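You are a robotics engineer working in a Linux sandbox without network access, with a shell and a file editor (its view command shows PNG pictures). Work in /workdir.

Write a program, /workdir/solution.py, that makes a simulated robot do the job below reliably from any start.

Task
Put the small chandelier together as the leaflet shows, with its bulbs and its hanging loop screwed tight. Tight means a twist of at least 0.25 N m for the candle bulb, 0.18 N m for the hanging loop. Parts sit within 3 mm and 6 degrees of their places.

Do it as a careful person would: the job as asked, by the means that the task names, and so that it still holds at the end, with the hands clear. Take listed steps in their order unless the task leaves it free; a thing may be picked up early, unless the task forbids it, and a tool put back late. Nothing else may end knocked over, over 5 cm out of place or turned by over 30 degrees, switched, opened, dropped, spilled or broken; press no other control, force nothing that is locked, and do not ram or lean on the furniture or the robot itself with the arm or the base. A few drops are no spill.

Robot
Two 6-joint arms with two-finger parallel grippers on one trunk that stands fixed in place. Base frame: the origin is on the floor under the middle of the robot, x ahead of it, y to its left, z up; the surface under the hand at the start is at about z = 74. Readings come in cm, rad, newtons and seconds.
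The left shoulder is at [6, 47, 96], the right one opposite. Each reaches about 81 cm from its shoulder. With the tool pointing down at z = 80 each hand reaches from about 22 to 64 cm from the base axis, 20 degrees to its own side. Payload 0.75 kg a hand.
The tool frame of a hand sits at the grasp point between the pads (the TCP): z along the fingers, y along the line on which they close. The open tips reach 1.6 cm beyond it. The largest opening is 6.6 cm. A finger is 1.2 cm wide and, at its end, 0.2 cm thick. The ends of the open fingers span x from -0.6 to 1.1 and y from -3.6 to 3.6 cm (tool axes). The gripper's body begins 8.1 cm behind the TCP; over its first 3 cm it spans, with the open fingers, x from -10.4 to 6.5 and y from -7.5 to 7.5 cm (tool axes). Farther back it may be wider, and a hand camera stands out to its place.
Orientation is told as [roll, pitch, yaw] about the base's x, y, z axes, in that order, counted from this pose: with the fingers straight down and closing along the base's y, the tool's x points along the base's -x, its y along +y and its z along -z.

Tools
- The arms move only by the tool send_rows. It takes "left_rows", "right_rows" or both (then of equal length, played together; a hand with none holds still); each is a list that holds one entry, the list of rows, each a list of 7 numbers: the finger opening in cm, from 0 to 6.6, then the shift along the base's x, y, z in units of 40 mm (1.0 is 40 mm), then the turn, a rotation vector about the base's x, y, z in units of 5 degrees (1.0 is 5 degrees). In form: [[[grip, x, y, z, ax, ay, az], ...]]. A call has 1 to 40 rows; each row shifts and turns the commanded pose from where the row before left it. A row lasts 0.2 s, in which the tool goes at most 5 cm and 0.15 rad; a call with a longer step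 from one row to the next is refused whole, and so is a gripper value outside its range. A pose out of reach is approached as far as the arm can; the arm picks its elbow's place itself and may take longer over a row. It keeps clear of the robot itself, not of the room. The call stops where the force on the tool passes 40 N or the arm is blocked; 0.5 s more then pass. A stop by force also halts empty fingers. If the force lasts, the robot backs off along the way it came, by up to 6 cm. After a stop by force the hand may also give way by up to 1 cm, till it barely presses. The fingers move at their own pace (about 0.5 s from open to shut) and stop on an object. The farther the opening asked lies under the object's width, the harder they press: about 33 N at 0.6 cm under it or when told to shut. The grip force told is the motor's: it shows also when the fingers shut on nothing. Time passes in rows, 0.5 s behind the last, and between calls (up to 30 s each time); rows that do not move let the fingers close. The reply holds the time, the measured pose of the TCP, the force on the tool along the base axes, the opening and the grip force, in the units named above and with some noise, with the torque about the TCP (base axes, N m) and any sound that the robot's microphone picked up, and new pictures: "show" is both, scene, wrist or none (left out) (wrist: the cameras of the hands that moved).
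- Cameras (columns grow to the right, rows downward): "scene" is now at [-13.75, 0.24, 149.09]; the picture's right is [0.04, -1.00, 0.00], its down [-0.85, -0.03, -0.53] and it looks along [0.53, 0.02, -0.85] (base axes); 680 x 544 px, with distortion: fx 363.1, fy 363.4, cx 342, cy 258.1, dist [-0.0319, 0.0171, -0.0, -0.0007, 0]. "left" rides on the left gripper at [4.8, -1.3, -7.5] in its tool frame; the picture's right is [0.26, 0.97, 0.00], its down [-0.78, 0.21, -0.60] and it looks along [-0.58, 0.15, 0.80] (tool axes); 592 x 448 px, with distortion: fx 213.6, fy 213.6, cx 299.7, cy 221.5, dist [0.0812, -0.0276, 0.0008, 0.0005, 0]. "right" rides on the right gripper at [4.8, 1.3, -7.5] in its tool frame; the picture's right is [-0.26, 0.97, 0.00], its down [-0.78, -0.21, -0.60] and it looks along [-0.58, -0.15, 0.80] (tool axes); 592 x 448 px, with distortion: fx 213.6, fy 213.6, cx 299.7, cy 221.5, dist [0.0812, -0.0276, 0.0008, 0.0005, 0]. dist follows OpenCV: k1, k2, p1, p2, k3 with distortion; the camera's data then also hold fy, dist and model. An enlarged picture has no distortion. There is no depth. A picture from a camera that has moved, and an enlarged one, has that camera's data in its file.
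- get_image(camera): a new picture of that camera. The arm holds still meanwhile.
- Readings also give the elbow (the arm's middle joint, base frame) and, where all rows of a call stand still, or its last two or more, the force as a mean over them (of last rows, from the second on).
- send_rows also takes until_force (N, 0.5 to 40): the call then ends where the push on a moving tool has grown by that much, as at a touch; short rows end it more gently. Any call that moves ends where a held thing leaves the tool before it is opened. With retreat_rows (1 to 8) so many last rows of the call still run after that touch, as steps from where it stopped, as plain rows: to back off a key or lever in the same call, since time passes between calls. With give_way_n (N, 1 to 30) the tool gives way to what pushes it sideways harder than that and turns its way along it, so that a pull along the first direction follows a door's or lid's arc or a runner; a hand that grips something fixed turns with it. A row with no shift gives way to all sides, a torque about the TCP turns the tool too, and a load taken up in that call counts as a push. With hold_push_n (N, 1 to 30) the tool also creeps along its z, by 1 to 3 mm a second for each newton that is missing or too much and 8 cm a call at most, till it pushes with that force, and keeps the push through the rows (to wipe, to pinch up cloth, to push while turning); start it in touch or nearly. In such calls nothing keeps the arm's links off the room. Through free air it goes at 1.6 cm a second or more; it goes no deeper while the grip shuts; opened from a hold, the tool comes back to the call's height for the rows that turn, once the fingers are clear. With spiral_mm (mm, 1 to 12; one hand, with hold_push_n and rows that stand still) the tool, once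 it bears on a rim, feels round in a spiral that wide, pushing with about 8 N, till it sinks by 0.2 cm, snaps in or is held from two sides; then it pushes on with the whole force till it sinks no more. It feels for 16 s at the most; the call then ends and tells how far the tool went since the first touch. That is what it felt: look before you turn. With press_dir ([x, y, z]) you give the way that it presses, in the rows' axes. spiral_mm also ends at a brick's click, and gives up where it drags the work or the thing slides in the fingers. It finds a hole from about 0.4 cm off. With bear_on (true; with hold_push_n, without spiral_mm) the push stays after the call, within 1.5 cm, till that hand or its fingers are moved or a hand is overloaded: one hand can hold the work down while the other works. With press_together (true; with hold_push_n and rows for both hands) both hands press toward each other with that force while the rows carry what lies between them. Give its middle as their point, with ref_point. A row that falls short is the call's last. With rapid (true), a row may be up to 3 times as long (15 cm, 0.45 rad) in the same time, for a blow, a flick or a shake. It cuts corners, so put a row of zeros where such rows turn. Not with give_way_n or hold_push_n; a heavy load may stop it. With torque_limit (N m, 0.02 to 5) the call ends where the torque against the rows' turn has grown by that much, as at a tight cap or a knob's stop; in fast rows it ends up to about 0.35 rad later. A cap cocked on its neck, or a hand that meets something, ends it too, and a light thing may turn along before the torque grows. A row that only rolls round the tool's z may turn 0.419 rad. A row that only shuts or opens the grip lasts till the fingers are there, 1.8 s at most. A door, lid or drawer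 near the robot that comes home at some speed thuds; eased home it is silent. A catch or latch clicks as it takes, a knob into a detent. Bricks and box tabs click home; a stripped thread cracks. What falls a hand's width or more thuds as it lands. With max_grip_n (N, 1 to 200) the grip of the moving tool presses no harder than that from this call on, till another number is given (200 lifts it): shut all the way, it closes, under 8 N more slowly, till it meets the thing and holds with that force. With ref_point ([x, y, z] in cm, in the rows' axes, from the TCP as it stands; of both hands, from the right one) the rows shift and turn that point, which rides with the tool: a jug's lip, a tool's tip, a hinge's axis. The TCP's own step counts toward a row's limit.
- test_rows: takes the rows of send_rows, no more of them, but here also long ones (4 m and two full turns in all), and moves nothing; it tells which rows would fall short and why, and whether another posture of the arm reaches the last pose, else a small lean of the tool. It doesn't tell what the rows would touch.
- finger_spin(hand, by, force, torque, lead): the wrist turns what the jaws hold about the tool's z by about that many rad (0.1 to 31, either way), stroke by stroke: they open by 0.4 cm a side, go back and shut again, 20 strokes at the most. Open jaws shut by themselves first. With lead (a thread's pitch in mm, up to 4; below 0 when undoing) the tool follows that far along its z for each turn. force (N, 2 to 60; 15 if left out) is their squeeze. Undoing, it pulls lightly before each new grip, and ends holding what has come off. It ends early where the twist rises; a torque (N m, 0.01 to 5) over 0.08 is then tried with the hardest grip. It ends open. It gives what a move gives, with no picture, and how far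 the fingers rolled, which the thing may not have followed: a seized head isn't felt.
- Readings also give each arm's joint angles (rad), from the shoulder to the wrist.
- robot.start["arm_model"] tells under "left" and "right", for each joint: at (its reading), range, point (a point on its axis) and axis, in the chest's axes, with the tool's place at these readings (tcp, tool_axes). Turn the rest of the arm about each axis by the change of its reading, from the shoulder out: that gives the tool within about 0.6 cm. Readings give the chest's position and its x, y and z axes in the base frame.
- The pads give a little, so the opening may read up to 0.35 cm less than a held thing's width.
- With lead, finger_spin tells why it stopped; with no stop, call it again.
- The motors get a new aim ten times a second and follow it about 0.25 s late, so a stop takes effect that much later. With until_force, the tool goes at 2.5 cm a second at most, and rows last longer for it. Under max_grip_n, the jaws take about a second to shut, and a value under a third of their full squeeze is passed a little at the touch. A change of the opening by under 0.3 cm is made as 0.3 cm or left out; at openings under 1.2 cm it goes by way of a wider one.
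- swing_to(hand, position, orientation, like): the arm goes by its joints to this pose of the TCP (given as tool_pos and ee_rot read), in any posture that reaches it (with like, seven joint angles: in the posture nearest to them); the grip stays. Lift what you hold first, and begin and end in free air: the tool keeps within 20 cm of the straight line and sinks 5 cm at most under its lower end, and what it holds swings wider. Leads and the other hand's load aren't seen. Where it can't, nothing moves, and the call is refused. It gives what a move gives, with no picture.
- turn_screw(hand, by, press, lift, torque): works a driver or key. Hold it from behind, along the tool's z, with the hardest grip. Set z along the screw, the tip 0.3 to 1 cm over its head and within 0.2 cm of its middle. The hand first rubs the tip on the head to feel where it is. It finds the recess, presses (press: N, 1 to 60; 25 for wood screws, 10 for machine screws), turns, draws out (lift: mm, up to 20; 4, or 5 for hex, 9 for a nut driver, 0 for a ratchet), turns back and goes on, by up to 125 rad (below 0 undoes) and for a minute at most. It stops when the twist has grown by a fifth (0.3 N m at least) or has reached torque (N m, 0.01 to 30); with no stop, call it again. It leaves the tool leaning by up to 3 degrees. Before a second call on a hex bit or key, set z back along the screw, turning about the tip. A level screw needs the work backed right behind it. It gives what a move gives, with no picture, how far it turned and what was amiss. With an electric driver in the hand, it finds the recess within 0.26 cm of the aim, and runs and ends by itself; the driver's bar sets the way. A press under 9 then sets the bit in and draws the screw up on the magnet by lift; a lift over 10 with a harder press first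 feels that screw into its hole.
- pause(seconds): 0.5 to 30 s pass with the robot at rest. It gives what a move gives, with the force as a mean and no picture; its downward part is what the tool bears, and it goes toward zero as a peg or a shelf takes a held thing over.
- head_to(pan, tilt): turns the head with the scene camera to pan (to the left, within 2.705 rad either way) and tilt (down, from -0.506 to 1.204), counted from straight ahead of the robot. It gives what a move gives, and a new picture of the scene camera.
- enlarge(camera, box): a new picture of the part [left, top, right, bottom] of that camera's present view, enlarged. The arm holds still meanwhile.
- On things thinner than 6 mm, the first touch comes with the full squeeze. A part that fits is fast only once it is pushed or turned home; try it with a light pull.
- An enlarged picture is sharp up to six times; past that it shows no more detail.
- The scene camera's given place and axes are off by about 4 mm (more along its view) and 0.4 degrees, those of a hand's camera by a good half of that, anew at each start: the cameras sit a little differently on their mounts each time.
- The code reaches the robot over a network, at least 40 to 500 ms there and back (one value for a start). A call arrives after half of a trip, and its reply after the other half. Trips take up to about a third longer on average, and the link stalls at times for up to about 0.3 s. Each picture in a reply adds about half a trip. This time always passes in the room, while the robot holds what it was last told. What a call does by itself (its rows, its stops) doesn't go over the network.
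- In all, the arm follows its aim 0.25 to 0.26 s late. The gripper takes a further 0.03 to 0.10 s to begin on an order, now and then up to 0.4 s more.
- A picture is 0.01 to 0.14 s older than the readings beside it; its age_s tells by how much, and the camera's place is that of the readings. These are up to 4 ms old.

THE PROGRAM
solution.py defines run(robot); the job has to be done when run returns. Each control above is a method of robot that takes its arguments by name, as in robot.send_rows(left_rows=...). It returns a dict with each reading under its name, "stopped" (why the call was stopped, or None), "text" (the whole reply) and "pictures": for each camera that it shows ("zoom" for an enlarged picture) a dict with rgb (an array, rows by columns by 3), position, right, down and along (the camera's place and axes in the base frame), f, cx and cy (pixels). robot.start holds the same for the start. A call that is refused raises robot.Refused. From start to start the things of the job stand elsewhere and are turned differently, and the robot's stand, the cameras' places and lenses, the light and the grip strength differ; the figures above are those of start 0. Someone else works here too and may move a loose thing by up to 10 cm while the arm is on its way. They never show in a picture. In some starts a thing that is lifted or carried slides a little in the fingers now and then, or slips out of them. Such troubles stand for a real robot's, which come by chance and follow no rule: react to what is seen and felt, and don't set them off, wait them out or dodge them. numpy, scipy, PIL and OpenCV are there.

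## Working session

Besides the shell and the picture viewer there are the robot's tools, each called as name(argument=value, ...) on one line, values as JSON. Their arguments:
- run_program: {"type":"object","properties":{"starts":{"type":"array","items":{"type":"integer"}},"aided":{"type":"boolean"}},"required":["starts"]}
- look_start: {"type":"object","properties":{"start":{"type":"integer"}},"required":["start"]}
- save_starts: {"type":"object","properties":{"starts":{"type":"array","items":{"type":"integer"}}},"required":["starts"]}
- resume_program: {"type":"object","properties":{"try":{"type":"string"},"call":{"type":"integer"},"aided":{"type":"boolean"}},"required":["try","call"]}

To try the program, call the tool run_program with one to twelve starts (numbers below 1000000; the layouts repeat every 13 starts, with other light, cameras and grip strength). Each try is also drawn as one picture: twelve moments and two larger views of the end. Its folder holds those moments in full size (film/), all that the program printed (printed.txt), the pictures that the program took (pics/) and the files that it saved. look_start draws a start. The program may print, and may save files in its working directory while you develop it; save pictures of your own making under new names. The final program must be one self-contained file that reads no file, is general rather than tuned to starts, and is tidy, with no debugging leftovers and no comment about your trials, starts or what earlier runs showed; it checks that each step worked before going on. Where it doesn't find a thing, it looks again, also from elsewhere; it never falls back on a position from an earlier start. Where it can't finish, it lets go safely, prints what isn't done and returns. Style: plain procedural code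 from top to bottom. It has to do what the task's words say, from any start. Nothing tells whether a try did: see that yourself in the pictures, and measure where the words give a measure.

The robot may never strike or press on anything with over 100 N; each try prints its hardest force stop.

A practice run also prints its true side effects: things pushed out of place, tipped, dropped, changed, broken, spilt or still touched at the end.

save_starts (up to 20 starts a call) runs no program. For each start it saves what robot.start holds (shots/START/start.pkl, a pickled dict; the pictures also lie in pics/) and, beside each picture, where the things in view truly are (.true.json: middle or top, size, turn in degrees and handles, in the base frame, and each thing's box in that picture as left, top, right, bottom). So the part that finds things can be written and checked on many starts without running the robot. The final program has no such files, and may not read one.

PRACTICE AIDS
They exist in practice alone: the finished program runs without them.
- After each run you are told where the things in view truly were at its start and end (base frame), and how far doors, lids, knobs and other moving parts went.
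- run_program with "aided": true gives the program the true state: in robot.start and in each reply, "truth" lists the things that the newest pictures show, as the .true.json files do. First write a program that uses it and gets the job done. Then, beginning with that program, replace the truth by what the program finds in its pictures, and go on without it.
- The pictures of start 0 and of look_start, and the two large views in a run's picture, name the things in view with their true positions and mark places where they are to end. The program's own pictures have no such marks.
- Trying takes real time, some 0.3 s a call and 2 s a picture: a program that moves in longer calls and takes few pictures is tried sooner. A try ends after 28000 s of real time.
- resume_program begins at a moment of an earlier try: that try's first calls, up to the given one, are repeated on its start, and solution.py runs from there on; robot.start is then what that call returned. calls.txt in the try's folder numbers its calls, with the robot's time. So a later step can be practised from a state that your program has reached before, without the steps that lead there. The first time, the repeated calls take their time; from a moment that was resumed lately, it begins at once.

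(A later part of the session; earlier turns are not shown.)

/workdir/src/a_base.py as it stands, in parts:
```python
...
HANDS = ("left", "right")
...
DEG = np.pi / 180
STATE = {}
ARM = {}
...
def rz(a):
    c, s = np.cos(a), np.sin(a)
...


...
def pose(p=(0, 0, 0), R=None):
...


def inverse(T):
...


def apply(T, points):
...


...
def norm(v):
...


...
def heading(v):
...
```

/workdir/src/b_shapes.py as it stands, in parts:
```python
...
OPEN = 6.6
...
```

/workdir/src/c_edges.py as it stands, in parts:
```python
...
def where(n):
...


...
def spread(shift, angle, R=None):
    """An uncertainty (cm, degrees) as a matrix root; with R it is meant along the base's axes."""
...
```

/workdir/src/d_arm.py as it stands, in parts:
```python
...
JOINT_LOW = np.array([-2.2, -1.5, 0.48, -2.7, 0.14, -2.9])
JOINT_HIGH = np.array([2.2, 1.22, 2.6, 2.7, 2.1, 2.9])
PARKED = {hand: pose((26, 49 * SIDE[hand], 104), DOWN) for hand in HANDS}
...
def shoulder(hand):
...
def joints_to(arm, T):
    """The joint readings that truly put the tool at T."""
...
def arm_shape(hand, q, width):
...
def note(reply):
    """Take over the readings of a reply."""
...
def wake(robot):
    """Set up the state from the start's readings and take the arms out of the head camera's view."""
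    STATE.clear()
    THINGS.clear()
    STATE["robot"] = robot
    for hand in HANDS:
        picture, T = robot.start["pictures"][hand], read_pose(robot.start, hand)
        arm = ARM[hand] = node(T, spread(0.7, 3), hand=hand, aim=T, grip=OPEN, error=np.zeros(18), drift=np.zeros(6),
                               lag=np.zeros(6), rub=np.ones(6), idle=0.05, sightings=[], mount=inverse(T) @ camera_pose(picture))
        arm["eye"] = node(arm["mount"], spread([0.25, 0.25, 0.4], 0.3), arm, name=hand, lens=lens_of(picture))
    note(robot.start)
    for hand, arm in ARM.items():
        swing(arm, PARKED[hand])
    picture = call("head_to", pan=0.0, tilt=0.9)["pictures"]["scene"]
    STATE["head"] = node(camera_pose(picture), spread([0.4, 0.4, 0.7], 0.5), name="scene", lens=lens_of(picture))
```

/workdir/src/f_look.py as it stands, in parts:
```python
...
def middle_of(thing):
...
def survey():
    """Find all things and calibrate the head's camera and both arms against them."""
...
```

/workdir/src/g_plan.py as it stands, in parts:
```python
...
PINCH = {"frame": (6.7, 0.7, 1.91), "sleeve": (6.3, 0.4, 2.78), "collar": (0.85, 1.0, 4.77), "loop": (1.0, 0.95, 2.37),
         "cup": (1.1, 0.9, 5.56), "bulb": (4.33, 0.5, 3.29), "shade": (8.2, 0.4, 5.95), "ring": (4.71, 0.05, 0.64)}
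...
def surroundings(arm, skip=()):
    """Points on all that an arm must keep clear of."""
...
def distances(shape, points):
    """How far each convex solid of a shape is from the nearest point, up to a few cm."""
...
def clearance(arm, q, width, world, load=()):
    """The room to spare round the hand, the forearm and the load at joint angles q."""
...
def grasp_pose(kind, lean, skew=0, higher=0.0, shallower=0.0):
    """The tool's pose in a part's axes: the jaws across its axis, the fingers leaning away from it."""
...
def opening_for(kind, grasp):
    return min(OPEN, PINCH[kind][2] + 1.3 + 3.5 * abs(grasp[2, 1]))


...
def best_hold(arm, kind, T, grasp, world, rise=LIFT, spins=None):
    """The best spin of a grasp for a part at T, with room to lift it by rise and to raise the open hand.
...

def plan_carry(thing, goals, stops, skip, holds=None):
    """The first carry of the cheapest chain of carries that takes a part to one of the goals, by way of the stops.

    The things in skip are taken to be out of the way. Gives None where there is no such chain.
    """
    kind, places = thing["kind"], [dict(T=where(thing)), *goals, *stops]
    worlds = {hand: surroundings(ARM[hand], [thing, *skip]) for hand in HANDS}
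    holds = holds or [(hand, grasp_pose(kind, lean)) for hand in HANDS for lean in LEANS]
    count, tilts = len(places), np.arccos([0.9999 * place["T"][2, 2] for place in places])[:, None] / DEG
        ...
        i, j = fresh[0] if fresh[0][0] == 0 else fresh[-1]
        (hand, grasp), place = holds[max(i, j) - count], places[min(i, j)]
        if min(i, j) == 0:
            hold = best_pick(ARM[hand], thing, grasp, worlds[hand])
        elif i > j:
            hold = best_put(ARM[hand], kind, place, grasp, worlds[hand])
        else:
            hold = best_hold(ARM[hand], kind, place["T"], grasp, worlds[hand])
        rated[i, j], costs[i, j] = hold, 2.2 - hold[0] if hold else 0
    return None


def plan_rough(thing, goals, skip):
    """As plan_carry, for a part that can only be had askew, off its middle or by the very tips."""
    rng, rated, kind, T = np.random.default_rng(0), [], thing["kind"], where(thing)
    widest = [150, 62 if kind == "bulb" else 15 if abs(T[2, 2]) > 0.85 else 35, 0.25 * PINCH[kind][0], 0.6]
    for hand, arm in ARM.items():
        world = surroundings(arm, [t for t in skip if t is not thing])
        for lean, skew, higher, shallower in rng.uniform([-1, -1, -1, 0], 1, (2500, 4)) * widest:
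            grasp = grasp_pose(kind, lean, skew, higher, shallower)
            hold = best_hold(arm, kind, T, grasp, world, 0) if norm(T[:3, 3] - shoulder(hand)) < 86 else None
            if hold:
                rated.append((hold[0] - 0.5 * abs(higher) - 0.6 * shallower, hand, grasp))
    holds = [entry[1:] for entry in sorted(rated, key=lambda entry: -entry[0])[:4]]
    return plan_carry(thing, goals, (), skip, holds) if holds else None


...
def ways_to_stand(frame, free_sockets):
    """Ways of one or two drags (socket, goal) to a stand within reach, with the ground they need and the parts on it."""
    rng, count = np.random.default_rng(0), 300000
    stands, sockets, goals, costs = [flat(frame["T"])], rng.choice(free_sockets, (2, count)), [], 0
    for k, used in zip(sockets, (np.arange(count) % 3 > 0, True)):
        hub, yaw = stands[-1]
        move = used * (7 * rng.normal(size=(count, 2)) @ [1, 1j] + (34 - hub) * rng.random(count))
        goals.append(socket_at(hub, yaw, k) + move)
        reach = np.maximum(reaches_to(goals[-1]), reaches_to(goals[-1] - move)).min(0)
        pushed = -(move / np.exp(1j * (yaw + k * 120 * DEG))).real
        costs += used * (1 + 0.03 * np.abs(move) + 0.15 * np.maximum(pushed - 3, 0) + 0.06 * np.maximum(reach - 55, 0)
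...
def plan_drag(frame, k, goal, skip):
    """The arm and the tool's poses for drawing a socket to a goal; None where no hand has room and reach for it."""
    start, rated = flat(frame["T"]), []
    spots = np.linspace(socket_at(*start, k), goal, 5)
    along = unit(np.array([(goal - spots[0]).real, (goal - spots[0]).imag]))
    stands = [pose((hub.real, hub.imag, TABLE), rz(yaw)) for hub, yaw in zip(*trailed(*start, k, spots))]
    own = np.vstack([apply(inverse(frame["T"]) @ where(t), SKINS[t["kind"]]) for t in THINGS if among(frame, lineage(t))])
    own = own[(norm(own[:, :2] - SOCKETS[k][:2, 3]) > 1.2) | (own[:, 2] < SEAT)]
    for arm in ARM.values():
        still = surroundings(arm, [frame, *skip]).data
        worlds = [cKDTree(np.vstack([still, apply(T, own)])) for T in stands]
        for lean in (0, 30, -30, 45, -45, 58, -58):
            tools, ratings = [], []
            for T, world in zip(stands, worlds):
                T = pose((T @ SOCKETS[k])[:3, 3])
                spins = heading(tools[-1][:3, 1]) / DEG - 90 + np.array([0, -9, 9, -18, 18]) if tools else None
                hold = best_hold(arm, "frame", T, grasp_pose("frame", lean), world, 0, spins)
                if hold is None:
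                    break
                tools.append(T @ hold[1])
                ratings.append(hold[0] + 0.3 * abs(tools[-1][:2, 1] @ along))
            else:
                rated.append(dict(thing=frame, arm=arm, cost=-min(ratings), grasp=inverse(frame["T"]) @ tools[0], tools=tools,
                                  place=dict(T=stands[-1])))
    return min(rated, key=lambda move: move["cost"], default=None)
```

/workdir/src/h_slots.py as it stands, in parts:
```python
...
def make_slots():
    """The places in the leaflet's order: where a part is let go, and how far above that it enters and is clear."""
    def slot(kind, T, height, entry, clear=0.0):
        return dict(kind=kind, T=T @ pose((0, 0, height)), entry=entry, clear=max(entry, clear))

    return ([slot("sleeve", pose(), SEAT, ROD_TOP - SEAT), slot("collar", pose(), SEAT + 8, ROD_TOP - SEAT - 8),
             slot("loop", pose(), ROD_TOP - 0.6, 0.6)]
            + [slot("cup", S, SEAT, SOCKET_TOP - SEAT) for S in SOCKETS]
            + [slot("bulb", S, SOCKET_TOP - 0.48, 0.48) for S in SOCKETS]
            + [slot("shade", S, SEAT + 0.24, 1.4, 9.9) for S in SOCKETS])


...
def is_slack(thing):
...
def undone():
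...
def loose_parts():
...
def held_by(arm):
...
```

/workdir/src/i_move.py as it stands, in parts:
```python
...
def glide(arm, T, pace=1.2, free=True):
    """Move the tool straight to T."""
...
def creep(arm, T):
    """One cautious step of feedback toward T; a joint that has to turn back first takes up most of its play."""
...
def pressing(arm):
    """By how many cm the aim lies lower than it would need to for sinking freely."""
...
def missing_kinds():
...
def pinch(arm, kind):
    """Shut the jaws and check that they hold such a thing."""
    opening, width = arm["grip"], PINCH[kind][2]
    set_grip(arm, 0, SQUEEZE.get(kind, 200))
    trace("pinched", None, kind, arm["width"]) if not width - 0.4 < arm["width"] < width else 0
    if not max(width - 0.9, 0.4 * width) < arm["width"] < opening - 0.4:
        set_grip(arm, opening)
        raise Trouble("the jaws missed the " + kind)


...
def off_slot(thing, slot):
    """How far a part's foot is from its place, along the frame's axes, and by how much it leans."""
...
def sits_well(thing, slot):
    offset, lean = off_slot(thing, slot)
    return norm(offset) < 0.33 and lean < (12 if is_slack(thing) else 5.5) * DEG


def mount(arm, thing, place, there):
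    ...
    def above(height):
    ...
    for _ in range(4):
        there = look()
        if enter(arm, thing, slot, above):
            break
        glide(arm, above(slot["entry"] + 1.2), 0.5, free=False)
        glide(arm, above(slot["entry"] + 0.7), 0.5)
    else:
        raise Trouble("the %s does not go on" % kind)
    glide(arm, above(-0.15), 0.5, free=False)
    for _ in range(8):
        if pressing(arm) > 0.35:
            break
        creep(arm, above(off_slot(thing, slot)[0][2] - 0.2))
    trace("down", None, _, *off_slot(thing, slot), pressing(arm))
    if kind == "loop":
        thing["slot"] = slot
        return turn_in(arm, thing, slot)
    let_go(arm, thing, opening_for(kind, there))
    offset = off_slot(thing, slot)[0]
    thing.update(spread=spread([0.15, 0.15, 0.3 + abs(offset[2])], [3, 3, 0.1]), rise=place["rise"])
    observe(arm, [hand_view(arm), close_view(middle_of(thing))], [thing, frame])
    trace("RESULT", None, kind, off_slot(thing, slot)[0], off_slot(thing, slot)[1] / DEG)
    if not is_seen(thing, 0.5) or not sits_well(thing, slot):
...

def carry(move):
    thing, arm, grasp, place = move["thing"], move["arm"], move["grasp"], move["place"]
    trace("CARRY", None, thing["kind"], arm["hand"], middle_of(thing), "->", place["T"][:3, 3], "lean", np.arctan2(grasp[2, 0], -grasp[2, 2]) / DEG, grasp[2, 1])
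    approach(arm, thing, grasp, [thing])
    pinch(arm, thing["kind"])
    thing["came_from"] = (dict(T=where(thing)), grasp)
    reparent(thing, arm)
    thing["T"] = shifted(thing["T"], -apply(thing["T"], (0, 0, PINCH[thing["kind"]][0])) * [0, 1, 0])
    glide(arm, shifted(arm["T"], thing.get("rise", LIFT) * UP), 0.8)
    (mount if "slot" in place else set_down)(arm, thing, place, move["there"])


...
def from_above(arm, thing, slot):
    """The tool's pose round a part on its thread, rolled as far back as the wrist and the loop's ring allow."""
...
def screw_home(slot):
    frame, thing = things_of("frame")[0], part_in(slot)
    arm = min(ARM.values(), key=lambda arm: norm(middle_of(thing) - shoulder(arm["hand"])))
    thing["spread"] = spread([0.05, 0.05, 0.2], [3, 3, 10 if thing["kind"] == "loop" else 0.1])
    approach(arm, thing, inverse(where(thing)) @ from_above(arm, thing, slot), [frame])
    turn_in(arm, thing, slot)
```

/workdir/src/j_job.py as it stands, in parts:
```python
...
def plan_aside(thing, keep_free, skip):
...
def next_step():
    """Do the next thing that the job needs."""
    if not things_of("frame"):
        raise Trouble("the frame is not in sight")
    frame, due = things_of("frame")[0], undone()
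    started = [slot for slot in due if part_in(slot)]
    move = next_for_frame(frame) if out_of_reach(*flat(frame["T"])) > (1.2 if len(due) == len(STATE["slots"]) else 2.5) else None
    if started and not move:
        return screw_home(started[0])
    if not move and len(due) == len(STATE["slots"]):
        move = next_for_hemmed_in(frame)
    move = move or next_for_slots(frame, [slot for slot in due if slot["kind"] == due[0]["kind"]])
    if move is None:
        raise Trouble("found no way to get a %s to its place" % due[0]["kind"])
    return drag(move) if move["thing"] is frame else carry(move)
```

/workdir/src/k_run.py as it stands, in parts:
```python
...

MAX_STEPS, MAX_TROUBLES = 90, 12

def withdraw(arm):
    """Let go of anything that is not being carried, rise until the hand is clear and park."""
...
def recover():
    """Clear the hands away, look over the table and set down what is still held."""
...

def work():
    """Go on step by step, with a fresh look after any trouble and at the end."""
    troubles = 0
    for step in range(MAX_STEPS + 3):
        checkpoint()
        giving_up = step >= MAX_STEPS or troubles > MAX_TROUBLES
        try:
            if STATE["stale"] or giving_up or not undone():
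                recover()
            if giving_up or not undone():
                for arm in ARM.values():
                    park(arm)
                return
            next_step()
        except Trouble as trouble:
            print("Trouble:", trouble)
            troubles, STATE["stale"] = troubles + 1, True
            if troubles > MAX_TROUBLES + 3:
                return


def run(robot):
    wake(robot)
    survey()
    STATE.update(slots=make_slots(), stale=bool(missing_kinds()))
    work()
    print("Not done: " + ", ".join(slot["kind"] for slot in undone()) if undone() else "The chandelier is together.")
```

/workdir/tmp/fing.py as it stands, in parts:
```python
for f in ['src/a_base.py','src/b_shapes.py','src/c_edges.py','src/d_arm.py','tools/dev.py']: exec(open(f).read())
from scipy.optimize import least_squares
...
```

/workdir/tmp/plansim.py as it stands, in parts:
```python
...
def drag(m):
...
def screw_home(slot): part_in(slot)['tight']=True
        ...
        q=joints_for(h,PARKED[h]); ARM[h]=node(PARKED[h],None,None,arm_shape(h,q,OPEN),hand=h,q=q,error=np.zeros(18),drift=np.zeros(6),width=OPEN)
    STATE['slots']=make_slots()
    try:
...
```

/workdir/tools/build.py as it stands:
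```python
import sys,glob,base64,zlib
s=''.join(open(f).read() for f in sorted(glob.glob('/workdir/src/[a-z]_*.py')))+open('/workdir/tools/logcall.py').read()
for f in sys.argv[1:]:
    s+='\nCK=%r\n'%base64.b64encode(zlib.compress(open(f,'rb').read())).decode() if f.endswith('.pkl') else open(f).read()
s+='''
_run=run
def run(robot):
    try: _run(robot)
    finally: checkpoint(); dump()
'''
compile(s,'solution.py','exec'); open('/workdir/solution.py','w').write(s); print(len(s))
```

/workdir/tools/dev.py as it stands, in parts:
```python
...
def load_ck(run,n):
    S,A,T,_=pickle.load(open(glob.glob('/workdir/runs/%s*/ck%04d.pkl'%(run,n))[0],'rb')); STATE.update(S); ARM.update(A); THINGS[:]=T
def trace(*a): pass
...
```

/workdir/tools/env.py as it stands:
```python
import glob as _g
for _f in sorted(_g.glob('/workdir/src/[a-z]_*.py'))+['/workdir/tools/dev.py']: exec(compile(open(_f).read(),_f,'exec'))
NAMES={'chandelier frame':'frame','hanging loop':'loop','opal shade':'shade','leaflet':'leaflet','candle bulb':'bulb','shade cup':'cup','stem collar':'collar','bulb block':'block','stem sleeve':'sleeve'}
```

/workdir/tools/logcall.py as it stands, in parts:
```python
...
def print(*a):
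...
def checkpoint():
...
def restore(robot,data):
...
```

```bash
cd /workdir && cat > tools/rep.py <<'E'
def rep(f,a,b):
    f='/workdir/src/'+f; s=open(f).read(); assert s.count(a)==1,(f,s.count(a),a[:60]); open(f,'w').write(s.replace(a,b))
E
cp -r src tmp/src_ctx4 && python - <<'E'
exec(open('/workdir/tools/rep.py').read())
rep('d_arm.py','[2.2, 1.22, 2.6','[2.2, 1.24, 2.6')
rep('d_arm.py','    STATE["robot"] = robot\n','    STATE.update(robot=robot, slots=make_slots(), troubles=0, failed=[])\n')
rep('h_slots.py','SEAT + 0.24, 1.4, 9.9','SEAT + 0.43, 1.25, 9.7')
rep('i_move.py','''    glide(arm, above(-0.15), 0.5, free=False)
    for _ in range(8):
        if pressing(arm) > 0.35:
            break
        creep(arm, above(off_slot(thing, slot)[0][2] - 0.2))
    trace("down", None, _, *off_slot(thing, slot), pressing(arm))
''','''    lower(arm, thing, slot, above)
''')
rep('i_move.py','''def carry(move):''','''def lower(arm, thing, slot, above):
    """Bring the part down its peg, centring it on the last stretch, until it bears on its seat."""
    if slot["entry"] > 2:
        glide(arm, above(1.0 if thing["kind"] == "sleeve" else 0.2), 0.5, free=False)
    for _ in range(18):
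        offset = off_slot(thing, slot)[0]
        if pressing(arm) > (0.35 if offset[2] < 0.35 else 0.9):
            break
        creep(arm, above(offset[2] - (0.2 if norm(offset[:2]) < 0.12 or offset[2] < 0.1 else 0.06)))
    trace("down", None, _, *off_slot(thing, slot), pressing(arm))


def carry(move):''')
rep('i_move.py','return norm(offset) < 0.33 and lean < (12 if is_slack(thing) else 5.5) * DEG',
 'if is_slack(thing):\n        return norm(offset * [1, 1, 0.7]) < 0.33 and lean < 12 * DEG\n    return norm(offset * [1, 1, 0.7]) < 0.25 + 0.02 * STATE["troubles"] and lean < 5.5 * DEG')
rep('i_move.py','from_above(arm, thing, slot), [frame])','from_above(arm, thing, slot), [frame, thing])')
rep('i_move.py','thing["spread"] = spread([0.05, 0.05, 0.2], [3, 3, 10','thing["spread"] = spread([0.1, 0.1, 0.3], [3, 3, 10')
rep('i_move.py','max(width - 0.9, 0.4 * width) < arm["width"]','0.3 * width < arm["width"]')
rep('g_plan.py','''    rng, rated, kind, T = np.random.default_rng(0), [], thing["kind"], where(thing)
    widest = [150, 62 if kind == "bulb" else 15 if abs(T[2, 2]) > 0.85 else 35, 0.25 * PINCH[kind][0], 0.6]
    for hand, arm in ARM.items():
        world = surroundings(arm, [t for t in skip if t is not thing])
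        for lean, skew, higher, shallower in rng.uniform([-1, -1, -1, 0], 1, (2500, 4)) * widest:
            grasp = grasp_pose(kind, lean, skew, higher, shallower)
            hold = best_hold(arm, kind, T, grasp, world, 0) if norm(T[:3, 3] - shoulder(hand)) < 86 else None
            if hold:
                rated.append((hold[0] - 0.5 * abs(higher) - 0.6 * shallower, hand, grasp))
''','''    rng, rated, kind, T = np.random.default_rng(STATE["troubles"]), [], thing["kind"], where(thing)
    widest = [150, 62, 2.4, 0.7] if kind == "bulb" else [150, 15 if abs(T[2, 2]) > 0.85 else 35, 0.2 * PINCH[kind][0], 0.7]
    worlds = {hand: surroundings(ARM[hand], [t for t in skip if t is not thing]) for hand in HANDS
              if norm(middle_of(thing) - shoulder(hand)) < 84}
    for lean, skew, higher, shallower in rng.uniform([-1, -1, -1, 0], 1, (3000 * (1 + STATE["troubles"]), 4)) * widest:
        grasp = grasp_pose(kind, lean, skew, higher, shallower)
        holds = [(best_hold(ARM[hand], kind, T, grasp, world, 0), hand) for hand, world in worlds.items()]
        rated += [(hold[0] - 0.5 * abs(higher) - 0.6 * shallower, hand, grasp) for hold, hand in holds if hold]
        if len(rated) > 60:
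            break
''')
rep('g_plan.py','rng, count = np.random.default_rng(0), 300000','rng, count = np.random.default_rng(STATE["troubles"]), 300000')
rep('g_plan.py','''        rated[i, j], costs[i, j] = hold, 2.2 - hold[0] if hold else 0
''','''        failures = STATE["failed"].count(manner(kind, hand, grasp))
        rated[i, j], costs[i, j] = hold, 2.2 - hold[0] + 0.1 * failures ** 2 if hold else 0
''')
rep('g_plan.py','''def plan_carry(''','''def manner(kind, hand, grasp):
    """What tells one way of holding a part from another, whatever its spin."""
    return kind, hand, round(np.arctan2(grasp[2, 0], -grasp[2, 2]) / DEG)


def plan_carry(''')
rep('j_job.py','''    return drag(move) if move["thing"] is frame else carry(move)
''','''    STATE["failed"].append(manner(move["thing"]["kind"], move["arm"]["hand"], move["grasp"]))
    (drag if move["thing"] is frame else carry)(move)
    STATE["failed"].pop()
''')
rep('j_job.py','''    if started and not move:
        return screw_home(started[0])
''','''    if started and not move:
        screw_home(started[0])
        return
''')
rep('g_plan.py','''rated.append(dict(thing=frame, arm=arm, cost=-min(ratings), grasp=inverse(frame["T"]) @ tools[0], tools=tools,
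                                  place=dict(T=stands[-1])))''','''grasp = inverse(frame["T"]) @ tools[0]
                cost = 0.2 * STATE["failed"].count(manner("frame", arm["hand"], grasp)) ** 2 - min(ratings)
                rated.append(dict(thing=frame, arm=arm, cost=cost, grasp=grasp, tools=tools, place=dict(T=stands[-1])))''')
s=open('/workdir/src/k_run.py').read()
i=s.index('def work():')
s=s[:i]+'''def work():
    """Go on step by step, with a fresh look after any trouble and at the end, for as long as the job gets on."""
    fewest = len(undone())
    for _ in range(MAX_STEPS):
        checkpoint()
        try:
            if STATE["stale"] or not undone():
                recover()
            if not undone():
                break
            next_step()
        except Trouble as trouble:
            print("Trouble:", trouble)
            STATE.update(troubles=STATE["troubles"] + 1, stale=True)
        if len(undone()) < fewest:
            fewest, STATE["troubles"] = len(undone()), 0
        if STATE["troubles"] > MAX_TROUBLES:
            break


def leave_off():
    """Set down what is still held and take the hands away."""
    for _ in range(3):
        try:
            if any(held_by(arm) for arm in ARM.values()):
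                recover()
            for arm in ARM.values():
                withdraw(arm)
            break
        except Trouble as trouble:
            print("Trouble:", trouble)


def run(robot):
    try:
        wake(robot)
        survey()
        STATE["stale"] = bool(missing_kinds())
        work()
    except Trouble as trouble:
        print("Trouble:", trouble)
    leave_off()
    print("Not done: " + ", ".join(slot["kind"] for slot in undone()) if undone() else "The chandelier is together.")
'''
s=s.replace('MAX_STEPS, MAX_TROUBLES = 90, 12','MAX_STEPS, MAX_TROUBLES = 100, 9')
open('/workdir/src/k_run.py','w').write(s)
E
cat > tmp/res.py <<'E'
MAX_TROUBLES=3
def run(robot):
    restore(robot,CK); note(robot.start); STATE.update(troubles=0); STATE.setdefault('failed',[])
    for s,n in zip(STATE['slots'],make_slots()): s.update(n)
    work(); leave_off()
    print("Not done:",[slot["kind"] for slot in undone()])
E
sed -i "s/STATE.update(S); ARM.update(A)/STATE.update(dict(dict(troubles=0,failed=[]),**S)); ARM.update(A)/" tools/dev.py
sed -i "s/STATE\['slots'\]=make_slots()/STATE.update(slots=make_slots(),troubles=0,failed=[])/" tmp/plansim.py
cat > tmp/t1.py <<'E'
exec(open('tools/env.py').read())
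load_ck('027_start131',628)
b=[t for t in loose_parts() if t['kind']=='bulb'][0]
for k in (0,1,2):
    STATE['troubles']=k
    t=time.time(); m=plan_aside(b,[middle_of(b)[None,:2]],[]); print(m and (m['cost'],manner('b','r',m['grasp']),m['grasp'][2,1],apply(m['grasp'],(0,0,.5)),joints_to(m['arm'],m['tools'][0]),m['place']['T'][:3,3]),time.time()-t)
E
OMP_NUM_THREADS=1 python tmp/t1.py
```

```text
None 7.589614391326904
None 15.276851892471313
None 22.65210795402527
```

```bash
cd /workdir && cat > tmp/t1.py <<'E'
exec(open('tools/env.py').read())
load_ck('027_start131',628)
b=[t for t in loose_parts() if t['kind']=='bulb'][0]
arm=ARM['right']; w=surroundings(arm,[]); w2=surroundings(arm,[b])
for lean in (30,36,41):
  for skew in (0,17,-17):
    for hi in (1.5,2.3):
        g=grasp_pose('bulb',lean,skew,hi,0.6)
        tool=b['T']@pose(R=rz(heading(b['T'][2,:2])))@g
        if tool[2,2]>0: tool=b['T']@pose(R=rz(np.pi+heading(b['T'][2,:2])))@g
        q=joints_to(arm,tool); o=opening_for('bulb',g); print(lean,skew,hi,q,round(clearance(arm,q,o,w),2),round(clearance(arm,q,o,w2),2), distances(arm_shape('right',q,o),apply(inverse(tool),w.data)))
E
OMP_NUM_THREADS=1 python tmp/t1.py
```

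```text
30 0 1.5 [ 0.76  1.24  0.84 -1.45  0.36  1.69] -0.96 -0.96 [ 0.67  1.48 -0.38 -0.54  0.42  9.    1.27  0.74  4.08]
30 0 2.3 [ 0.76  1.2   0.91 -1.55  0.36  1.81] -0.97 -0.97 [ 0.67  1.75 -0.5  -0.62  0.39  9.    1.21  0.54  9.  ]
30 17 1.5 [ 0.67  1.19  0.94 -2.76  0.06  2.81] -1.38 -1.38 [ 1.53  1.84 -0.03 -0.43  0.41  9.    1.07 -0.98  9.  ]
30 17 2.3 [ 0.67  1.16  1.01 -2.88  0.09  2.94] -1.42 -1.42 [ 1.7   2.07 -0.46 -0.57  0.38  9.    1.03 -1.02  9.  ]
30 -17 1.5 [ 0.83  1.45  0.4  -1.11  0.76  1.47] -0.96 -0.96 [ 0.64  1.72 -0.36 -0.58  0.72  9.    1.95  4.22  2.94]
30 -17 2.3 [ 0.84  1.37  0.56 -1.2   0.73  1.59] -0.96 -0.96 [ 0.55  1.95 -0.54 -0.62  0.69  9.    1.89  3.9   2.83]
36 0 1.5 [ 0.75  1.25  0.76 -0.98  0.4   1.23] -0.44 -0.44 [ 0.68  1.48 -0.37 -0.34  1.06  9.    2.07  0.74  4.77]
36 0 2.3 [ 0.75  1.21  0.84 -1.07  0.38  1.33] -0.47 -0.47 [ 0.68  1.75 -0.47 -0.32  1.    9.    1.93  0.54  9.  ]
36 17 1.5 [ 0.67  1.2   0.87 -0.13  0.14  0.19] -1.45 -1.45 [ 1.54  1.84 -0.03 -0.16  1.02  9.    1.64 -1.05  9.  ]
36 17 2.3 [ 0.67  1.16  0.94 -0.22  0.11  0.28] -1.5 -1.5 [ 1.71  2.07 -0.43 -0.39  1.    9.    1.71 -1.1   9.  ]
36 -17 1.5 [ 0.82  1.52  0.2  -0.86  0.85  1.21] -0.4 -0.4 [ 0.65  1.72 -0.32 -0.26  1.33  9.    2.92  4.22  5.01]
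36 -17 2.3 [ 0.82  1.39  0.45 -0.96  0.77  1.36] -0.5 -0.5 [ 0.56  1.96 -0.5  -0.35  1.31  9.    2.54  3.9   4.42]
41 0 1.5 [ 0.74  1.27  0.65 -0.67  0.5   0.92] -0.31 -0.31 [ 0.69  1.48 -0.16 -0.21  1.52  9.    2.63  0.94  7.36]
41 0 2.3 [ 0.75  1.23  0.75 -0.74  0.46  1.  ] -0.29 -0.29 [ 0.69  1.75 -0.29 -0.1   1.57  9.    2.49  0.66  9.  ]
41 17 1.5 [ 0.67  1.22  0.77 -0.06  0.3   0.12] -1.0 -1.0 [ 1.55  1.84  0.12  0.07  1.49  9.    2.27 -0.6   9.  ]
41 17 2.3 [ 0.67  1.18  0.85 -0.08  0.26  0.14] -1.03 -1.03 [ 1.72  2.08 -0.26 -0.15  1.52  9.    2.35 -0.63  9.  ]
41 -17 1.5 [ 0.8   1.49  0.2  -0.73  0.9   1.11] -0.42 -0.42 [ 0.66  1.73 -0.21 -0.14  1.79  9.    9.    4.25  6.53]
41 -17 2.3 [ 0.81  1.49  0.2  -0.74  0.9   1.12] -0.34 -0.34 [ 0.57  1.96 -0.3  -0.11  1.85  9.    9.    3.93  6.67]
```

```bash
cd /workdir && python - <<'E'
exec(open('/workdir/tools/rep.py').read())
rep('g_plan.py','''    return min(OPEN, PINCH[kind][2] + 1.3 + 3.5 * abs(grasp[2, 1]))''','''    taper = 0.7 * max(0, apply(grasp, (0, 0, 1.2))[2] - 5.2) if kind == "bulb" else 0
    return min(OPEN, PINCH[kind][2] + 1.3 + 3.5 * abs(grasp[2, 1]) - taper)''')
E
cat > tmp/t1.py <<'E'
exec(open('tools/env.py').read())
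load_ck('027_start131',628)
b=[t for t in loose_parts() if t['kind']=='bulb'][0]
for k in (0,1,2,3):
    STATE['troubles']=k
    t=time.time(); m=plan_aside(b,[middle_of(b)[None,:2]],[]); print(m and (m['cost'],manner('b','r',m['grasp']),m['grasp'][2,1],apply(m['grasp'],(0,0,.5)),joints_to(m['arm'],m['tools'][0]),m['place']['T'][:3,3]),time.time()-t)
E
OMP_NUM_THREADS=1 python tmp/t1.py; echo "MAX_TROUBLES=5" > tmp/full.py; python tools/build.py tmp/full.py; OMP_NUM_THREADS=1 python tmp/plansim.py 2 9
```

```text
None 7.544132232666016
None 15.172584295272827
None 22.772850275039673
None 30.794606924057007
100350
2 45s 16 DRAGR30(35,2,3) buR79>42,-52[SKEW0.8] slR20 coR20 loR64>26,-8 loL0 cuL-20 cuL20 cuL41 buR75>30,-12 buL64 buR-32 buR-41 shL32 shL0 shL41
9 21s 16 cuR0>30,-18 DRAGL45(35,2,7) buR71>45,-44[SKEW0.6] slR-55 coR20 loR-64>28,-6 loL0 cuR0 cuL0 cuL41[c0.3,1.6] buR-32 buR-32 buR55 shL-32 shL0 shL41
```

run_program(starts=[132,135,136,137,138,139,140,141,142])

```text
start 132: the program ran to its end; ended at 1299 s after 878 calls; force stops 0; side effects: none; picture: runs/028_start132/film.png
truly, at the start (base frame, cm): chandelier frame middle [39.4, 3.0, 81.9], turned -127.0 degrees; shade cup middle [61.3, 21.5, 74.8], turned 87.0 degrees; opal shade middle [74.3, 39.4, 78.9], turned 126.0 degrees; shade cup middle [43.4, 29.1, 74.8], turned 63.0 degrees; opal shade middle [56.2, 33.9, 78.9], turned 32.0 degrees; shade cup middle [62.9, 9.6, 74.8], turned -96.0 degrees; opal shade middle [36.8, 42.3, 78.9], turned -3.0 degrees; stem sleeve middle [37.9, -27.1, 78.0], turned -2.0 degrees; stem collar middle [56.3, -40.1, 75.0], turned 103.0 degrees; candle bulb middle [33.0, -19.2, 75.6], turned 84.0 degrees; candle bulb middle [62.8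, -5.4, 75.6], turned 95.0 degrees; candle bulb middle [53.9, -28.6, 75.6], turned 58.0 degrees; hanging loop middle [39.6, -35.9, 74.9], turned -175.0 degrees; bulb block middle [48.5, -19.5, 75.1], turned 0.0 degrees
truly, at the end (base frame, cm): chandelier frame middle [36.4, 1.1, 81.9], turned -147.0 degrees; shade cup middle [40.2, 14.1, 79.4], turned -22.0 degrees; opal shade middle [23.0, 2.9, 83.9], turned 6.0 degrees; shade cup middle [41.1, -6.2, 79.4], turned -20.0 degrees; opal shade middle [40.1, 14.0, 83.9], turned 7.0 degrees; shade cup middle [23.0, 3.0, 79.4], turned -148.0 degrees; opal shade middle [41.1, -6.3, 83.9], turned 106.0 degrees; stem sleeve middle [34.8, 3.6, 82.6], turned -151.0 degrees; stem collar middle [34.7, 3.6, 87.6], turned -113.0 degrees; candle bulb middle [23.0, 3.0, 84.6], turned -62.0 degrees; candle bulb middle [40.2, 14.1, 84.6], turned 44.0 degrees; candle bulb middle [41.1, -6.3, 84.6], turned -92.0 degrees; hanging loop middle [34.8, 3.6, 91.2], turned -93.0 degrees
878 The chandelier is together.

start 135: the program ran to its end; ended at 844 s after 503 calls; force stops 0; side effects: none; picture: runs/028_start135/film.png
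truly, at the start (base frame, cm): chandelier frame middle [36.4, 13.6, 81.9], turned 151.0 degrees; shade cup middle [46.4, 35.6, 74.8], turned -33.0 degrees; opal shade middle [46.0, 50.9, 78.9], turned -145.0 degrees; shade cup middle [71.7, 28.9, 74.8], turned 99.0 degrees; opal shade middle [59.8, 47.2, 78.9], turned -97.0 degrees; shade cup middle [66.2, 19.2, 74.8], turned -44.0 degrees; opal shade middle [57.3, 37.8, 78.9], turned -8.0 degrees; stem sleeve middle [32.8, -17.1, 78.0], turned -25.0 degrees; stem collar middle [57.7, -16.4, 75.0], turned -97.0 degrees; candle bulb middle [39.9, -23.2, 75.6], turned -35.0 degrees; candle bulb middle [63.2, -29.3, 75.7], turned 150.0 degrees; candle bulb middle [59.0, 3.9, 75.6], turned 24.0 degrees; hanging loop middle [35.9, -8.8, 74.9], turned -43.0 degrees; bulb block middle [53.5, -9.5, 75.1], turned 0.0 degrees
truly, at the end (base frame, cm): chandelier frame middle [36.3, 13.6, 81.9], turned 149.0 degrees; shade cup middle [49.7, 16.0, 79.4], turned 110.0 degrees; opal shade middle [46.0, 50.9, 78.9], turned -145.0 degrees; shade cup middle [31.7, 5.9, 79.4], turned 155.0 degrees; opal shade middle [59.8, 47.2, 78.9], turned -97.0 degrees; shade cup middle [31.9, 6.0, 81.1], turned -45.0 degrees; opal shade middle [57.3, 37.8, 78.9], turned -8.0 degrees; stem sleeve middle [37.8, 16.1, 82.6], turned -117.0 degrees; stem collar middle [37.8, 16.2, 87.6], turned -86.0 degrees; candle bulb middle [39.9, -23.2, 75.6], turned -35.0 degrees; candle bulb middle [63.2, -29.3, 75.7], turned 150.0 degrees; candle bulb middle [26.5, -8.7, 75.7], turned -36.0 degrees; hanging loop middle [37.8, 16.1, 91.2], turned -82.0 degrees
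84 Trouble: the sleeve does not sit in its place
296 Trouble: the cup or a thing near it is not where it was
363 Trouble: the cup does not sit in its place
414 Trouble: the cup does not sit in its place
429 Trouble: the cup or a thing near it is not where it was
444 Trouble: the cup or a thing near it is not where it was
459 Trouble: the cup or a thing near it is not where it was
501 Trouble: the cup does not sit in its place
503 Not done: cup, cup, bulb, bulb, bulb, shade, shade, shade

start 136: the program ran to its end; ended at 1344 s after 869 calls; force stops 0; side effects: none; picture: runs/028_start136/film.png
truly, at the start (base frame, cm): chandelier frame middle [59.9, 5.0, 81.9], turned -88.0 degrees; shade cup middle [59.9, 29.8, 74.8], turned -29.0 degrees; opal shade middle [41.9, 34.8, 78.9], turned 179.0 degrees; shade cup middle [32.4, 15.2, 74.8], turned 111.0 degrees; opal shade middle [41.1, -5.9, 78.9], turned 102.0 degrees; shade cup middle [72.5, 24.9, 74.8], turned 96.0 degrees; opal shade middle [74.0, 41.2, 78.9], turned 23.0 degrees; stem sleeve middle [62.8, -41.6, 78.0], turned -24.0 degrees; stem collar middle [53.7, -28.4, 75.0], turned 157.0 degrees; candle bulb middle [44.4, 19.3, 75.6], turned 131.0 degrees; candle bulb middle [62.9, -33.6, 75.6], turned -38.0 degrees; candle bulb middle [25.9, -13.9, 75.6], turned 169.0 degrees; hanging loop middle [46.0, -36.9, 74.9], turned -109.0 degrees; bulb block middle [53.5, -19.5, 75.1], turned 0.0 degrees
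truly, at the end (base frame, cm): chandelier frame middle [37.2, 5.6, 81.9], turned -28.0 degrees; shade cup middle [41.3, 13.3, 79.4], turned -89.0 degrees; opal shade middle [41.4, 13.3, 83.9], turned 167.0 degrees; shade cup middle [42.2, -7.0, 79.4], turned -177.0 degrees; opal shade middle [42.3, -6.9, 83.9], turned -32.0 degrees; shade cup middle [24.0, 2.4, 79.4], turned 24.0 degrees; opal shade middle [24.0, 2.4, 83.9], turned 23.0 degrees; stem sleeve middle [35.9, 3.0, 82.6], turned 48.0 degrees; stem collar middle [35.9, 3.0, 87.6], turned -155.0 degrees; candle bulb middle [41.4, 13.4, 84.6], turned 79.0 degrees; candle bulb middle [24.1, 2.5, 84.6], turned -53.0 degrees; candle bulb middle [42.2, -7.0, 84.6], turned -54.0 degrees; hanging loop middle [35.9, 2.9, 91.2], turned 99.0 degrees
344 Trouble: the cup or a thing near it is not where it was
869 The chandelier is together.

start 137: the program ran to its end; ended at 1258 s after 995 calls; force stops 0; side effects: none; picture: runs/028_start137/film.png
truly, at the start (base frame, cm): chandelier frame middle [38.2, 19.2, 81.9], turned -88.0 degrees; shade cup middle [35.8, 50.6, 74.8], turned -109.0 degrees; opal shade middle [57.9, 24.3, 78.9], turned 103.0 degrees; shade cup middle [66.9, 24.3, 74.8], turned -75.0 degrees; opal shade middle [43.5, 37.5, 78.9], turned -173.0 degrees; shade cup middle [74.6, 34.3, 74.8], turned -140.0 degrees; opal shade middle [75.7, 43.4, 78.9], turned -10.0 degrees; stem sleeve middle [64.9, 17.0, 78.0], turned 42.0 degrees; stem collar middle [27.4, -7.0, 75.0], turned -97.0 degrees; candle bulb middle [37.7, -27.0, 75.6], turned 6.0 degrees; candle bulb middle [35.6, -4.0, 75.6], turned 76.0 degrees; candle bulb middle [56.3, -14.5, 75.7], turned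 -40.0 degrees; hanging loop middle [48.1, -19.3, 74.9], turned 93.0 degrees; bulb block middle [48.5, -4.5, 75.1], turned 0.0 degrees; leaflet middle [71.6, -15.1, 87.3], turned -90.0 degrees
truly, at the end (base frame, cm): chandelier frame middle [38.2, 19.2, 81.9], turned -88.0 degrees; shade cup middle [47.0, 19.6, 79.4], turned -98.0 degrees; opal shade middle [47.0, 19.4, 83.9], turned 174.0 degrees; shade cup middle [29.0, 29.1, 79.4], turned -150.0 degrees; opal shade middle [29.7, 8.8, 83.9], turned 162.0 degrees; shade cup middle [29.8, 8.7, 79.4], turned -128.0 degrees; opal shade middle [29.0, 29.1, 83.9], turned -130.0 degrees; stem sleeve middle [35.3, 19.1, 82.6], turned -89.0 degrees; stem collar middle [35.2, 19.1, 87.6], turned -145.0 degrees; candle bulb middle [47.0, 19.6, 84.6], turned 63.0 degrees; candle bulb middle [28.9, 29.1, 84.6], turned 78.0 degrees; candle bulb middle [29.7, 8.7, 84.6], turned -89.0 degrees; hanging loop middle [35.2, 19.1, 91.2], turned -78.0 degrees
471 Trouble: the cup does not go on
995 The chandelier is together.

start 138: the program ran to its end; ended at 1026 s after 668 calls; force stops 0; side effects: none; picture: runs/028_start138/film.png
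truly, at the start (base frame, cm): chandelier frame middle [49.6, 2.8, 81.9], turned -168.0 degrees; shade cup middle [45.4, 23.2, 74.8], turned -106.0 degrees; opal shade middle [55.4, 31.6, 78.9], turned 163.0 degrees; shade cup middle [57.0, 21.3, 74.8], turned -100.0 degrees; opal shade middle [35.9, 40.6, 78.9], turned -174.0 degrees; shade cup middle [66.8, 25.6, 74.8], turned -137.0 degrees; opal shade middle [68.0, 39.7, 78.9], turned 106.0 degrees; stem sleeve middle [34.5, -15.5, 78.0], turned 87.0 degrees; stem collar middle [48.2, -31.4, 75.0], turned -102.0 degrees; candle bulb middle [30.3, -32.4, 75.6], turned -53.0 degrees; candle bulb middle [59.9, -34.9, 75.6], turned 66.0 degrees; candle bulb middle [70.3, 15.2, 75.6], turned -45.0 degrees; hanging loop middle [59.6, -27.1, 74.9], turned -69.0 degrees; bulb block middle [53.5, -19.5, 75.1], turned 0.0 degrees
truly, at the end (base frame, cm): chandelier frame middle [36.1, -1.0, 81.9], turned -138.0 degrees; shade cup middle [22.6, -1.4, 79.4], turned -127.0 degrees; opal shade middle [55.4, 31.6, 78.9], turned 163.0 degrees; shade cup middle [42.0, -7.6, 79.4], turned -172.0 degrees; opal shade middle [35.9, 40.6, 78.9], turned -174.0 degrees; shade cup middle [37.7, 12.4, 79.4], turned 101.0 degrees; opal shade middle [68.0, 39.7, 78.9], turned 106.0 degrees; stem sleeve middle [34.1, 1.2, 82.6], turned -160.0 degrees; stem collar middle [34.2, 1.1, 87.6], turned -19.0 degrees; candle bulb middle [42.1, -7.5, 84.6], turned -105.0 degrees; candle bulb middle [37.7, 12.4, 84.6], turned -136.0 degrees; candle bulb middle [76.3, 16.1, 75.6], turned 116.0 degrees; hanging loop middle [34.1, 1.2, 91.2], turned 28.0 degrees
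58 Trouble: the jaws missed the bulb
650 Trouble: found no way to get a bulb to its place
656 Trouble: found no way to get a bulb to its place
659 Trouble: found no way to get a bulb to its place
662 Trouble: found no way to get a bulb to its place
665 Trouble: found no way to get a bulb to its place
668 Trouble: found no way to get a bulb to its place
668 Not done: bulb, shade, shade, shade

start 139: the program ran to its end; ended at 1428 s after 975 calls; force stops 0; side effects: none; picture: runs/028_start139/film.png
truly, at the start (base frame, cm): chandelier frame middle [63.1, 6.3, 81.9], turned -91.0 degrees; shade cup middle [44.1, -5.5, 74.8], turned -93.0 degrees; opal shade middle [70.7, 25.5, 78.9], turned -104.0 degrees; shade cup middle [42.4, 23.2, 74.8], turned -142.0 degrees; opal shade middle [49.5, 50.0, 78.9], turned 177.0 degrees; shade cup middle [67.7, 34.8, 74.8], turned 165.0 degrees; opal shade middle [56.3, 33.7, 78.9], turned -156.0 degrees; stem sleeve middle [71.6, -10.3, 78.0], turned -126.0 degrees; stem collar middle [67.5, -28.1, 75.0], turned 48.0 degrees; candle bulb middle [47.6, -17.7, 75.6], turned -112.0 degrees; candle bulb middle [50.9, -24.0, 75.6], turned 48.0 degrees; candle bulb middle [42.8, -23.7, 75.6], turned 177.0 degrees; hanging loop middle [57.2, -25.0, 74.9], turned 38.0 degrees
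truly, at the end (base frame, cm): chandelier frame middle [35.0, 4.6, 81.9], turned -17.0 degrees; shade cup middle [42.1, -6.8, 79.4], turned -16.0 degrees; opal shade middle [42.1, -6.7, 83.9], turned -44.0 degrees; shade cup middle [22.7, -0.8, 79.4], turned -21.0 degrees; opal shade middle [22.7, -0.9, 83.9], turned -158.0 degrees; shade cup middle [37.6, 13.0, 79.4], turned 56.0 degrees; opal shade middle [37.6, 13.0, 83.9], turned -84.0 degrees; stem sleeve middle [34.1, 1.8, 82.6], turned -53.0 degrees; stem collar middle [34.1, 1.8, 87.6], turned 64.0 degrees; candle bulb middle [37.6, 13.1, 84.6], turned -156.0 degrees; candle bulb middle [42.1, -6.9, 84.6], turned -61.0 degrees; candle bulb middle [22.6, -0.8, 84.6], turned -148.0 degrees; hanging loop middle [34.1, 1.8, 91.2], turned -89.0 degrees
61 Trouble: stopped in row 2 (left hand): the held thing left the tool; the commanded pose is now the measured o
459 Trouble: the cup does not sit in its place
975 The chandelier is together.

start 140: the program ran to its end; ended at 2360 s after 1677 calls; force stops 0; side effects: none; picture: runs/028_start140/film.png
truly, at the start (base frame, cm): chandelier frame middle [56.5, -12.3, 81.9], turned 4.0 degrees; shade cup middle [32.7, -9.2, 74.8], turned -28.0 degrees; opal shade middle [47.6, 25.5, 78.9], turned 83.0 degrees; shade cup middle [36.3, 10.8, 74.8], turned 131.0 degrees; opal shade middle [67.3, 11.7, 78.9], turned 59.0 degrees; shade cup middle [38.4, 22.0, 74.8], turned 137.0 degrees; opal shade middle [72.0, 29.8, 78.9], turned -172.0 degrees; stem sleeve middle [55.3, -35.7, 78.0], turned -137.0 degrees; stem collar middle [37.3, -24.0, 75.0], turned 113.0 degrees; candle bulb middle [50.2, -45.4, 75.6], turned -62.0 degrees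; candle bulb middle [62.0, -37.8, 75.6], turned 47.0 degrees; candle bulb middle [36.3, -35.3, 75.6], turned -144.0 degrees; hanging loop middle [37.5, -1.5, 74.9], turned 1.0 degrees; bulb block middle [53.5, -29.5, 75.1], turned 0.0 degrees
truly, at the end (base frame, cm): chandelier frame middle [37.8, -1.8, 81.9], turned -20.0 degrees; shade cup middle [44.5, -13.5, 79.4], turned 21.0 degrees; opal shade middle [44.6, -13.4, 83.9], turned 176.0 degrees; shade cup middle [40.8, 6.5, 79.4], turned -155.0 degrees; opal shade middle [40.9, 6.4, 83.9], turned -1.0 degrees; shade cup middle [25.3, -6.7, 79.4], turned 88.0 degrees; opal shade middle [25.3, -6.7, 83.9], turned -147.0 degrees; stem sleeve middle [36.9, -4.6, 82.6], turned -137.0 degrees; stem collar middle [36.9, -4.6, 87.6], turned -150.0 degrees; candle bulb middle [44.5, -13.6, 84.6], turned -55.0 degrees; candle bulb middle [25.2, -6.7, 84.6], turned -72.0 degrees; candle bulb middle [40.8, 6.5, 84.6], turned -134.0 degrees; hanging loop middle [36.9, -4.6, 91.2], turned -166.0 degrees; bulb block middle [53.5, -29.5, 75.1], turned 0.0 degrees
75 Trouble: stopped in row 3 (right hand): the held thing left the tool; the commanded pose is now the measured 
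1677 The chandelier is together.

start 141: the program ran to its end; ended at 1445 s after 885 calls; force stops 0; side effects: none; picture: runs/028_start141/film.png
truly, at the start (base frame, cm): chandelier frame middle [50.7, 9.6, 81.9], turned 11.0 degrees; shade cup middle [36.0, 31.3, 74.8], turned 130.0 degrees; opal shade middle [62.2, 43.8, 78.9], turned -74.0 degrees; shade cup middle [49.3, 31.1, 74.8], turned 23.0 degrees; opal shade middle [45.3, 50.8, 78.9], turned -126.0 degrees; shade cup middle [59.8, 28.0, 74.8], turned -20.0 degrees; opal shade middle [75.3, 38.2, 78.9], turned 119.0 degrees; stem sleeve middle [49.9, -16.3, 78.0], turned -177.0 degrees; stem collar middle [68.2, -30.4, 75.0], turned -19.0 degrees; candle bulb middle [40.3, -24.4, 75.7], turned 143.0 degrees; candle bulb middle [61.7, -18.9, 75.7], turned 48.0 degrees; candle bulb middle [51.2, -26.7, 75.6], turned -28.0 degrees; hanging loop middle [58.6, -30.1, 74.9], turned 103.0 degrees; bulb block middle [53.5, -9.5, 75.1], turned 0.0 degrees
truly, at the end (base frame, cm): chandelier frame middle [33.2, 8.3, 81.9], turned 73.0 degrees; shade cup middle [24.7, 11.0, 79.4], turned -92.0 degrees; opal shade middle [38.8, -4.1, 83.9], turned -158.0 degrees; shade cup middle [44.6, 15.5, 79.4], turned -11.0 degrees; opal shade middle [44.5, 15.5, 83.9], turned -64.0 degrees; shade cup middle [38.7, -4.0, 79.4], turned -102.0 degrees; opal shade middle [24.8, 11.1, 83.9], turned 118.0 degrees; stem sleeve middle [36.1, 7.5, 82.6], turned 148.0 degrees; stem collar middle [36.1, 7.5, 87.6], turned 17.0 degrees; candle bulb middle [24.8, 10.9, 84.6], turned -164.0 degrees; candle bulb middle [38.6, -4.1, 84.6], turned -16.0 degrees; candle bulb middle [44.7, 15.5, 84.6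], turned 52.0 degrees; hanging loop middle [36.0, 7.4, 91.2], turned -103.0 degrees
885 The chandelier is together.

start 142: the program ran to its end; ended at 1026 s after 788 calls; force stops 0; side effects: none; picture: runs/028_start142/film.png
truly, at the start (base frame, cm): chandelier frame middle [55.6, 22.7, 81.9], turned -86.0 degrees; shade cup middle [53.8, 42.2, 74.8], turned -106.0 degrees; opal shade middle [44.7, 56.1, 78.9], turned 72.0 degrees; shade cup middle [33.7, 26.2, 74.8], turned 62.0 degrees; opal shade middle [44.0, 45.2, 78.9], turned 145.0 degrees; shade cup middle [69.9, 45.4, 74.8], turned 107.0 degrees; opal shade middle [74.2, 32.0, 78.9], turned -164.0 degrees; stem sleeve middle [73.4, 25.3, 78.0], turned -177.0 degrees; stem collar middle [57.9, -17.3, 75.0], turned 148.0 degrees; candle bulb middle [48.1, -14.4, 75.6], turned 1.0 degrees; candle bulb middle [38.0, 9.8, 75.6], turned -22.0 degrees; candle bulb middle [32.6, 3.4, 75.6], turned 140.0 degrees; hanging loop middle [50.9, -7.1, 74.9], turned -68.0 degrees; bulb block middle [53.5, 0.5, 75.1], turned 0.0 degrees
truly, at the end (base frame, cm): chandelier frame middle [48.1, 26.7, 81.9], turned -64.0 degrees; shade cup middle [56.1, 30.6, 79.4], turned -26.0 degrees; opal shade middle [44.6, 13.8, 83.9], turned 12.0 degrees; shade cup middle [44.6, 13.7, 79.4], turned -118.0 degrees; opal shade middle [56.2, 30.5, 83.9], turned -179.0 degrees; shade cup middle [35.7, 32.1, 79.4], turned -167.0 degrees; opal shade middle [35.8, 32.1, 83.9], turned -56.0 degrees; stem sleeve middle [45.5, 25.5, 82.6], turned 167.0 degrees; stem collar middle [45.5, 25.4, 87.6], turned 150.0 degrees; candle bulb middle [44.6, 13.7, 84.6], turned -105.0 degrees; candle bulb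 middle [35.7, 32.1, 84.6], turned 50.0 degrees; candle bulb middle [56.1, 30.6, 84.6], turned 100.0 degrees; hanging loop middle [45.5, 25.5, 91.2], turned -57.0 degrees
788 The chandelier is together.
```

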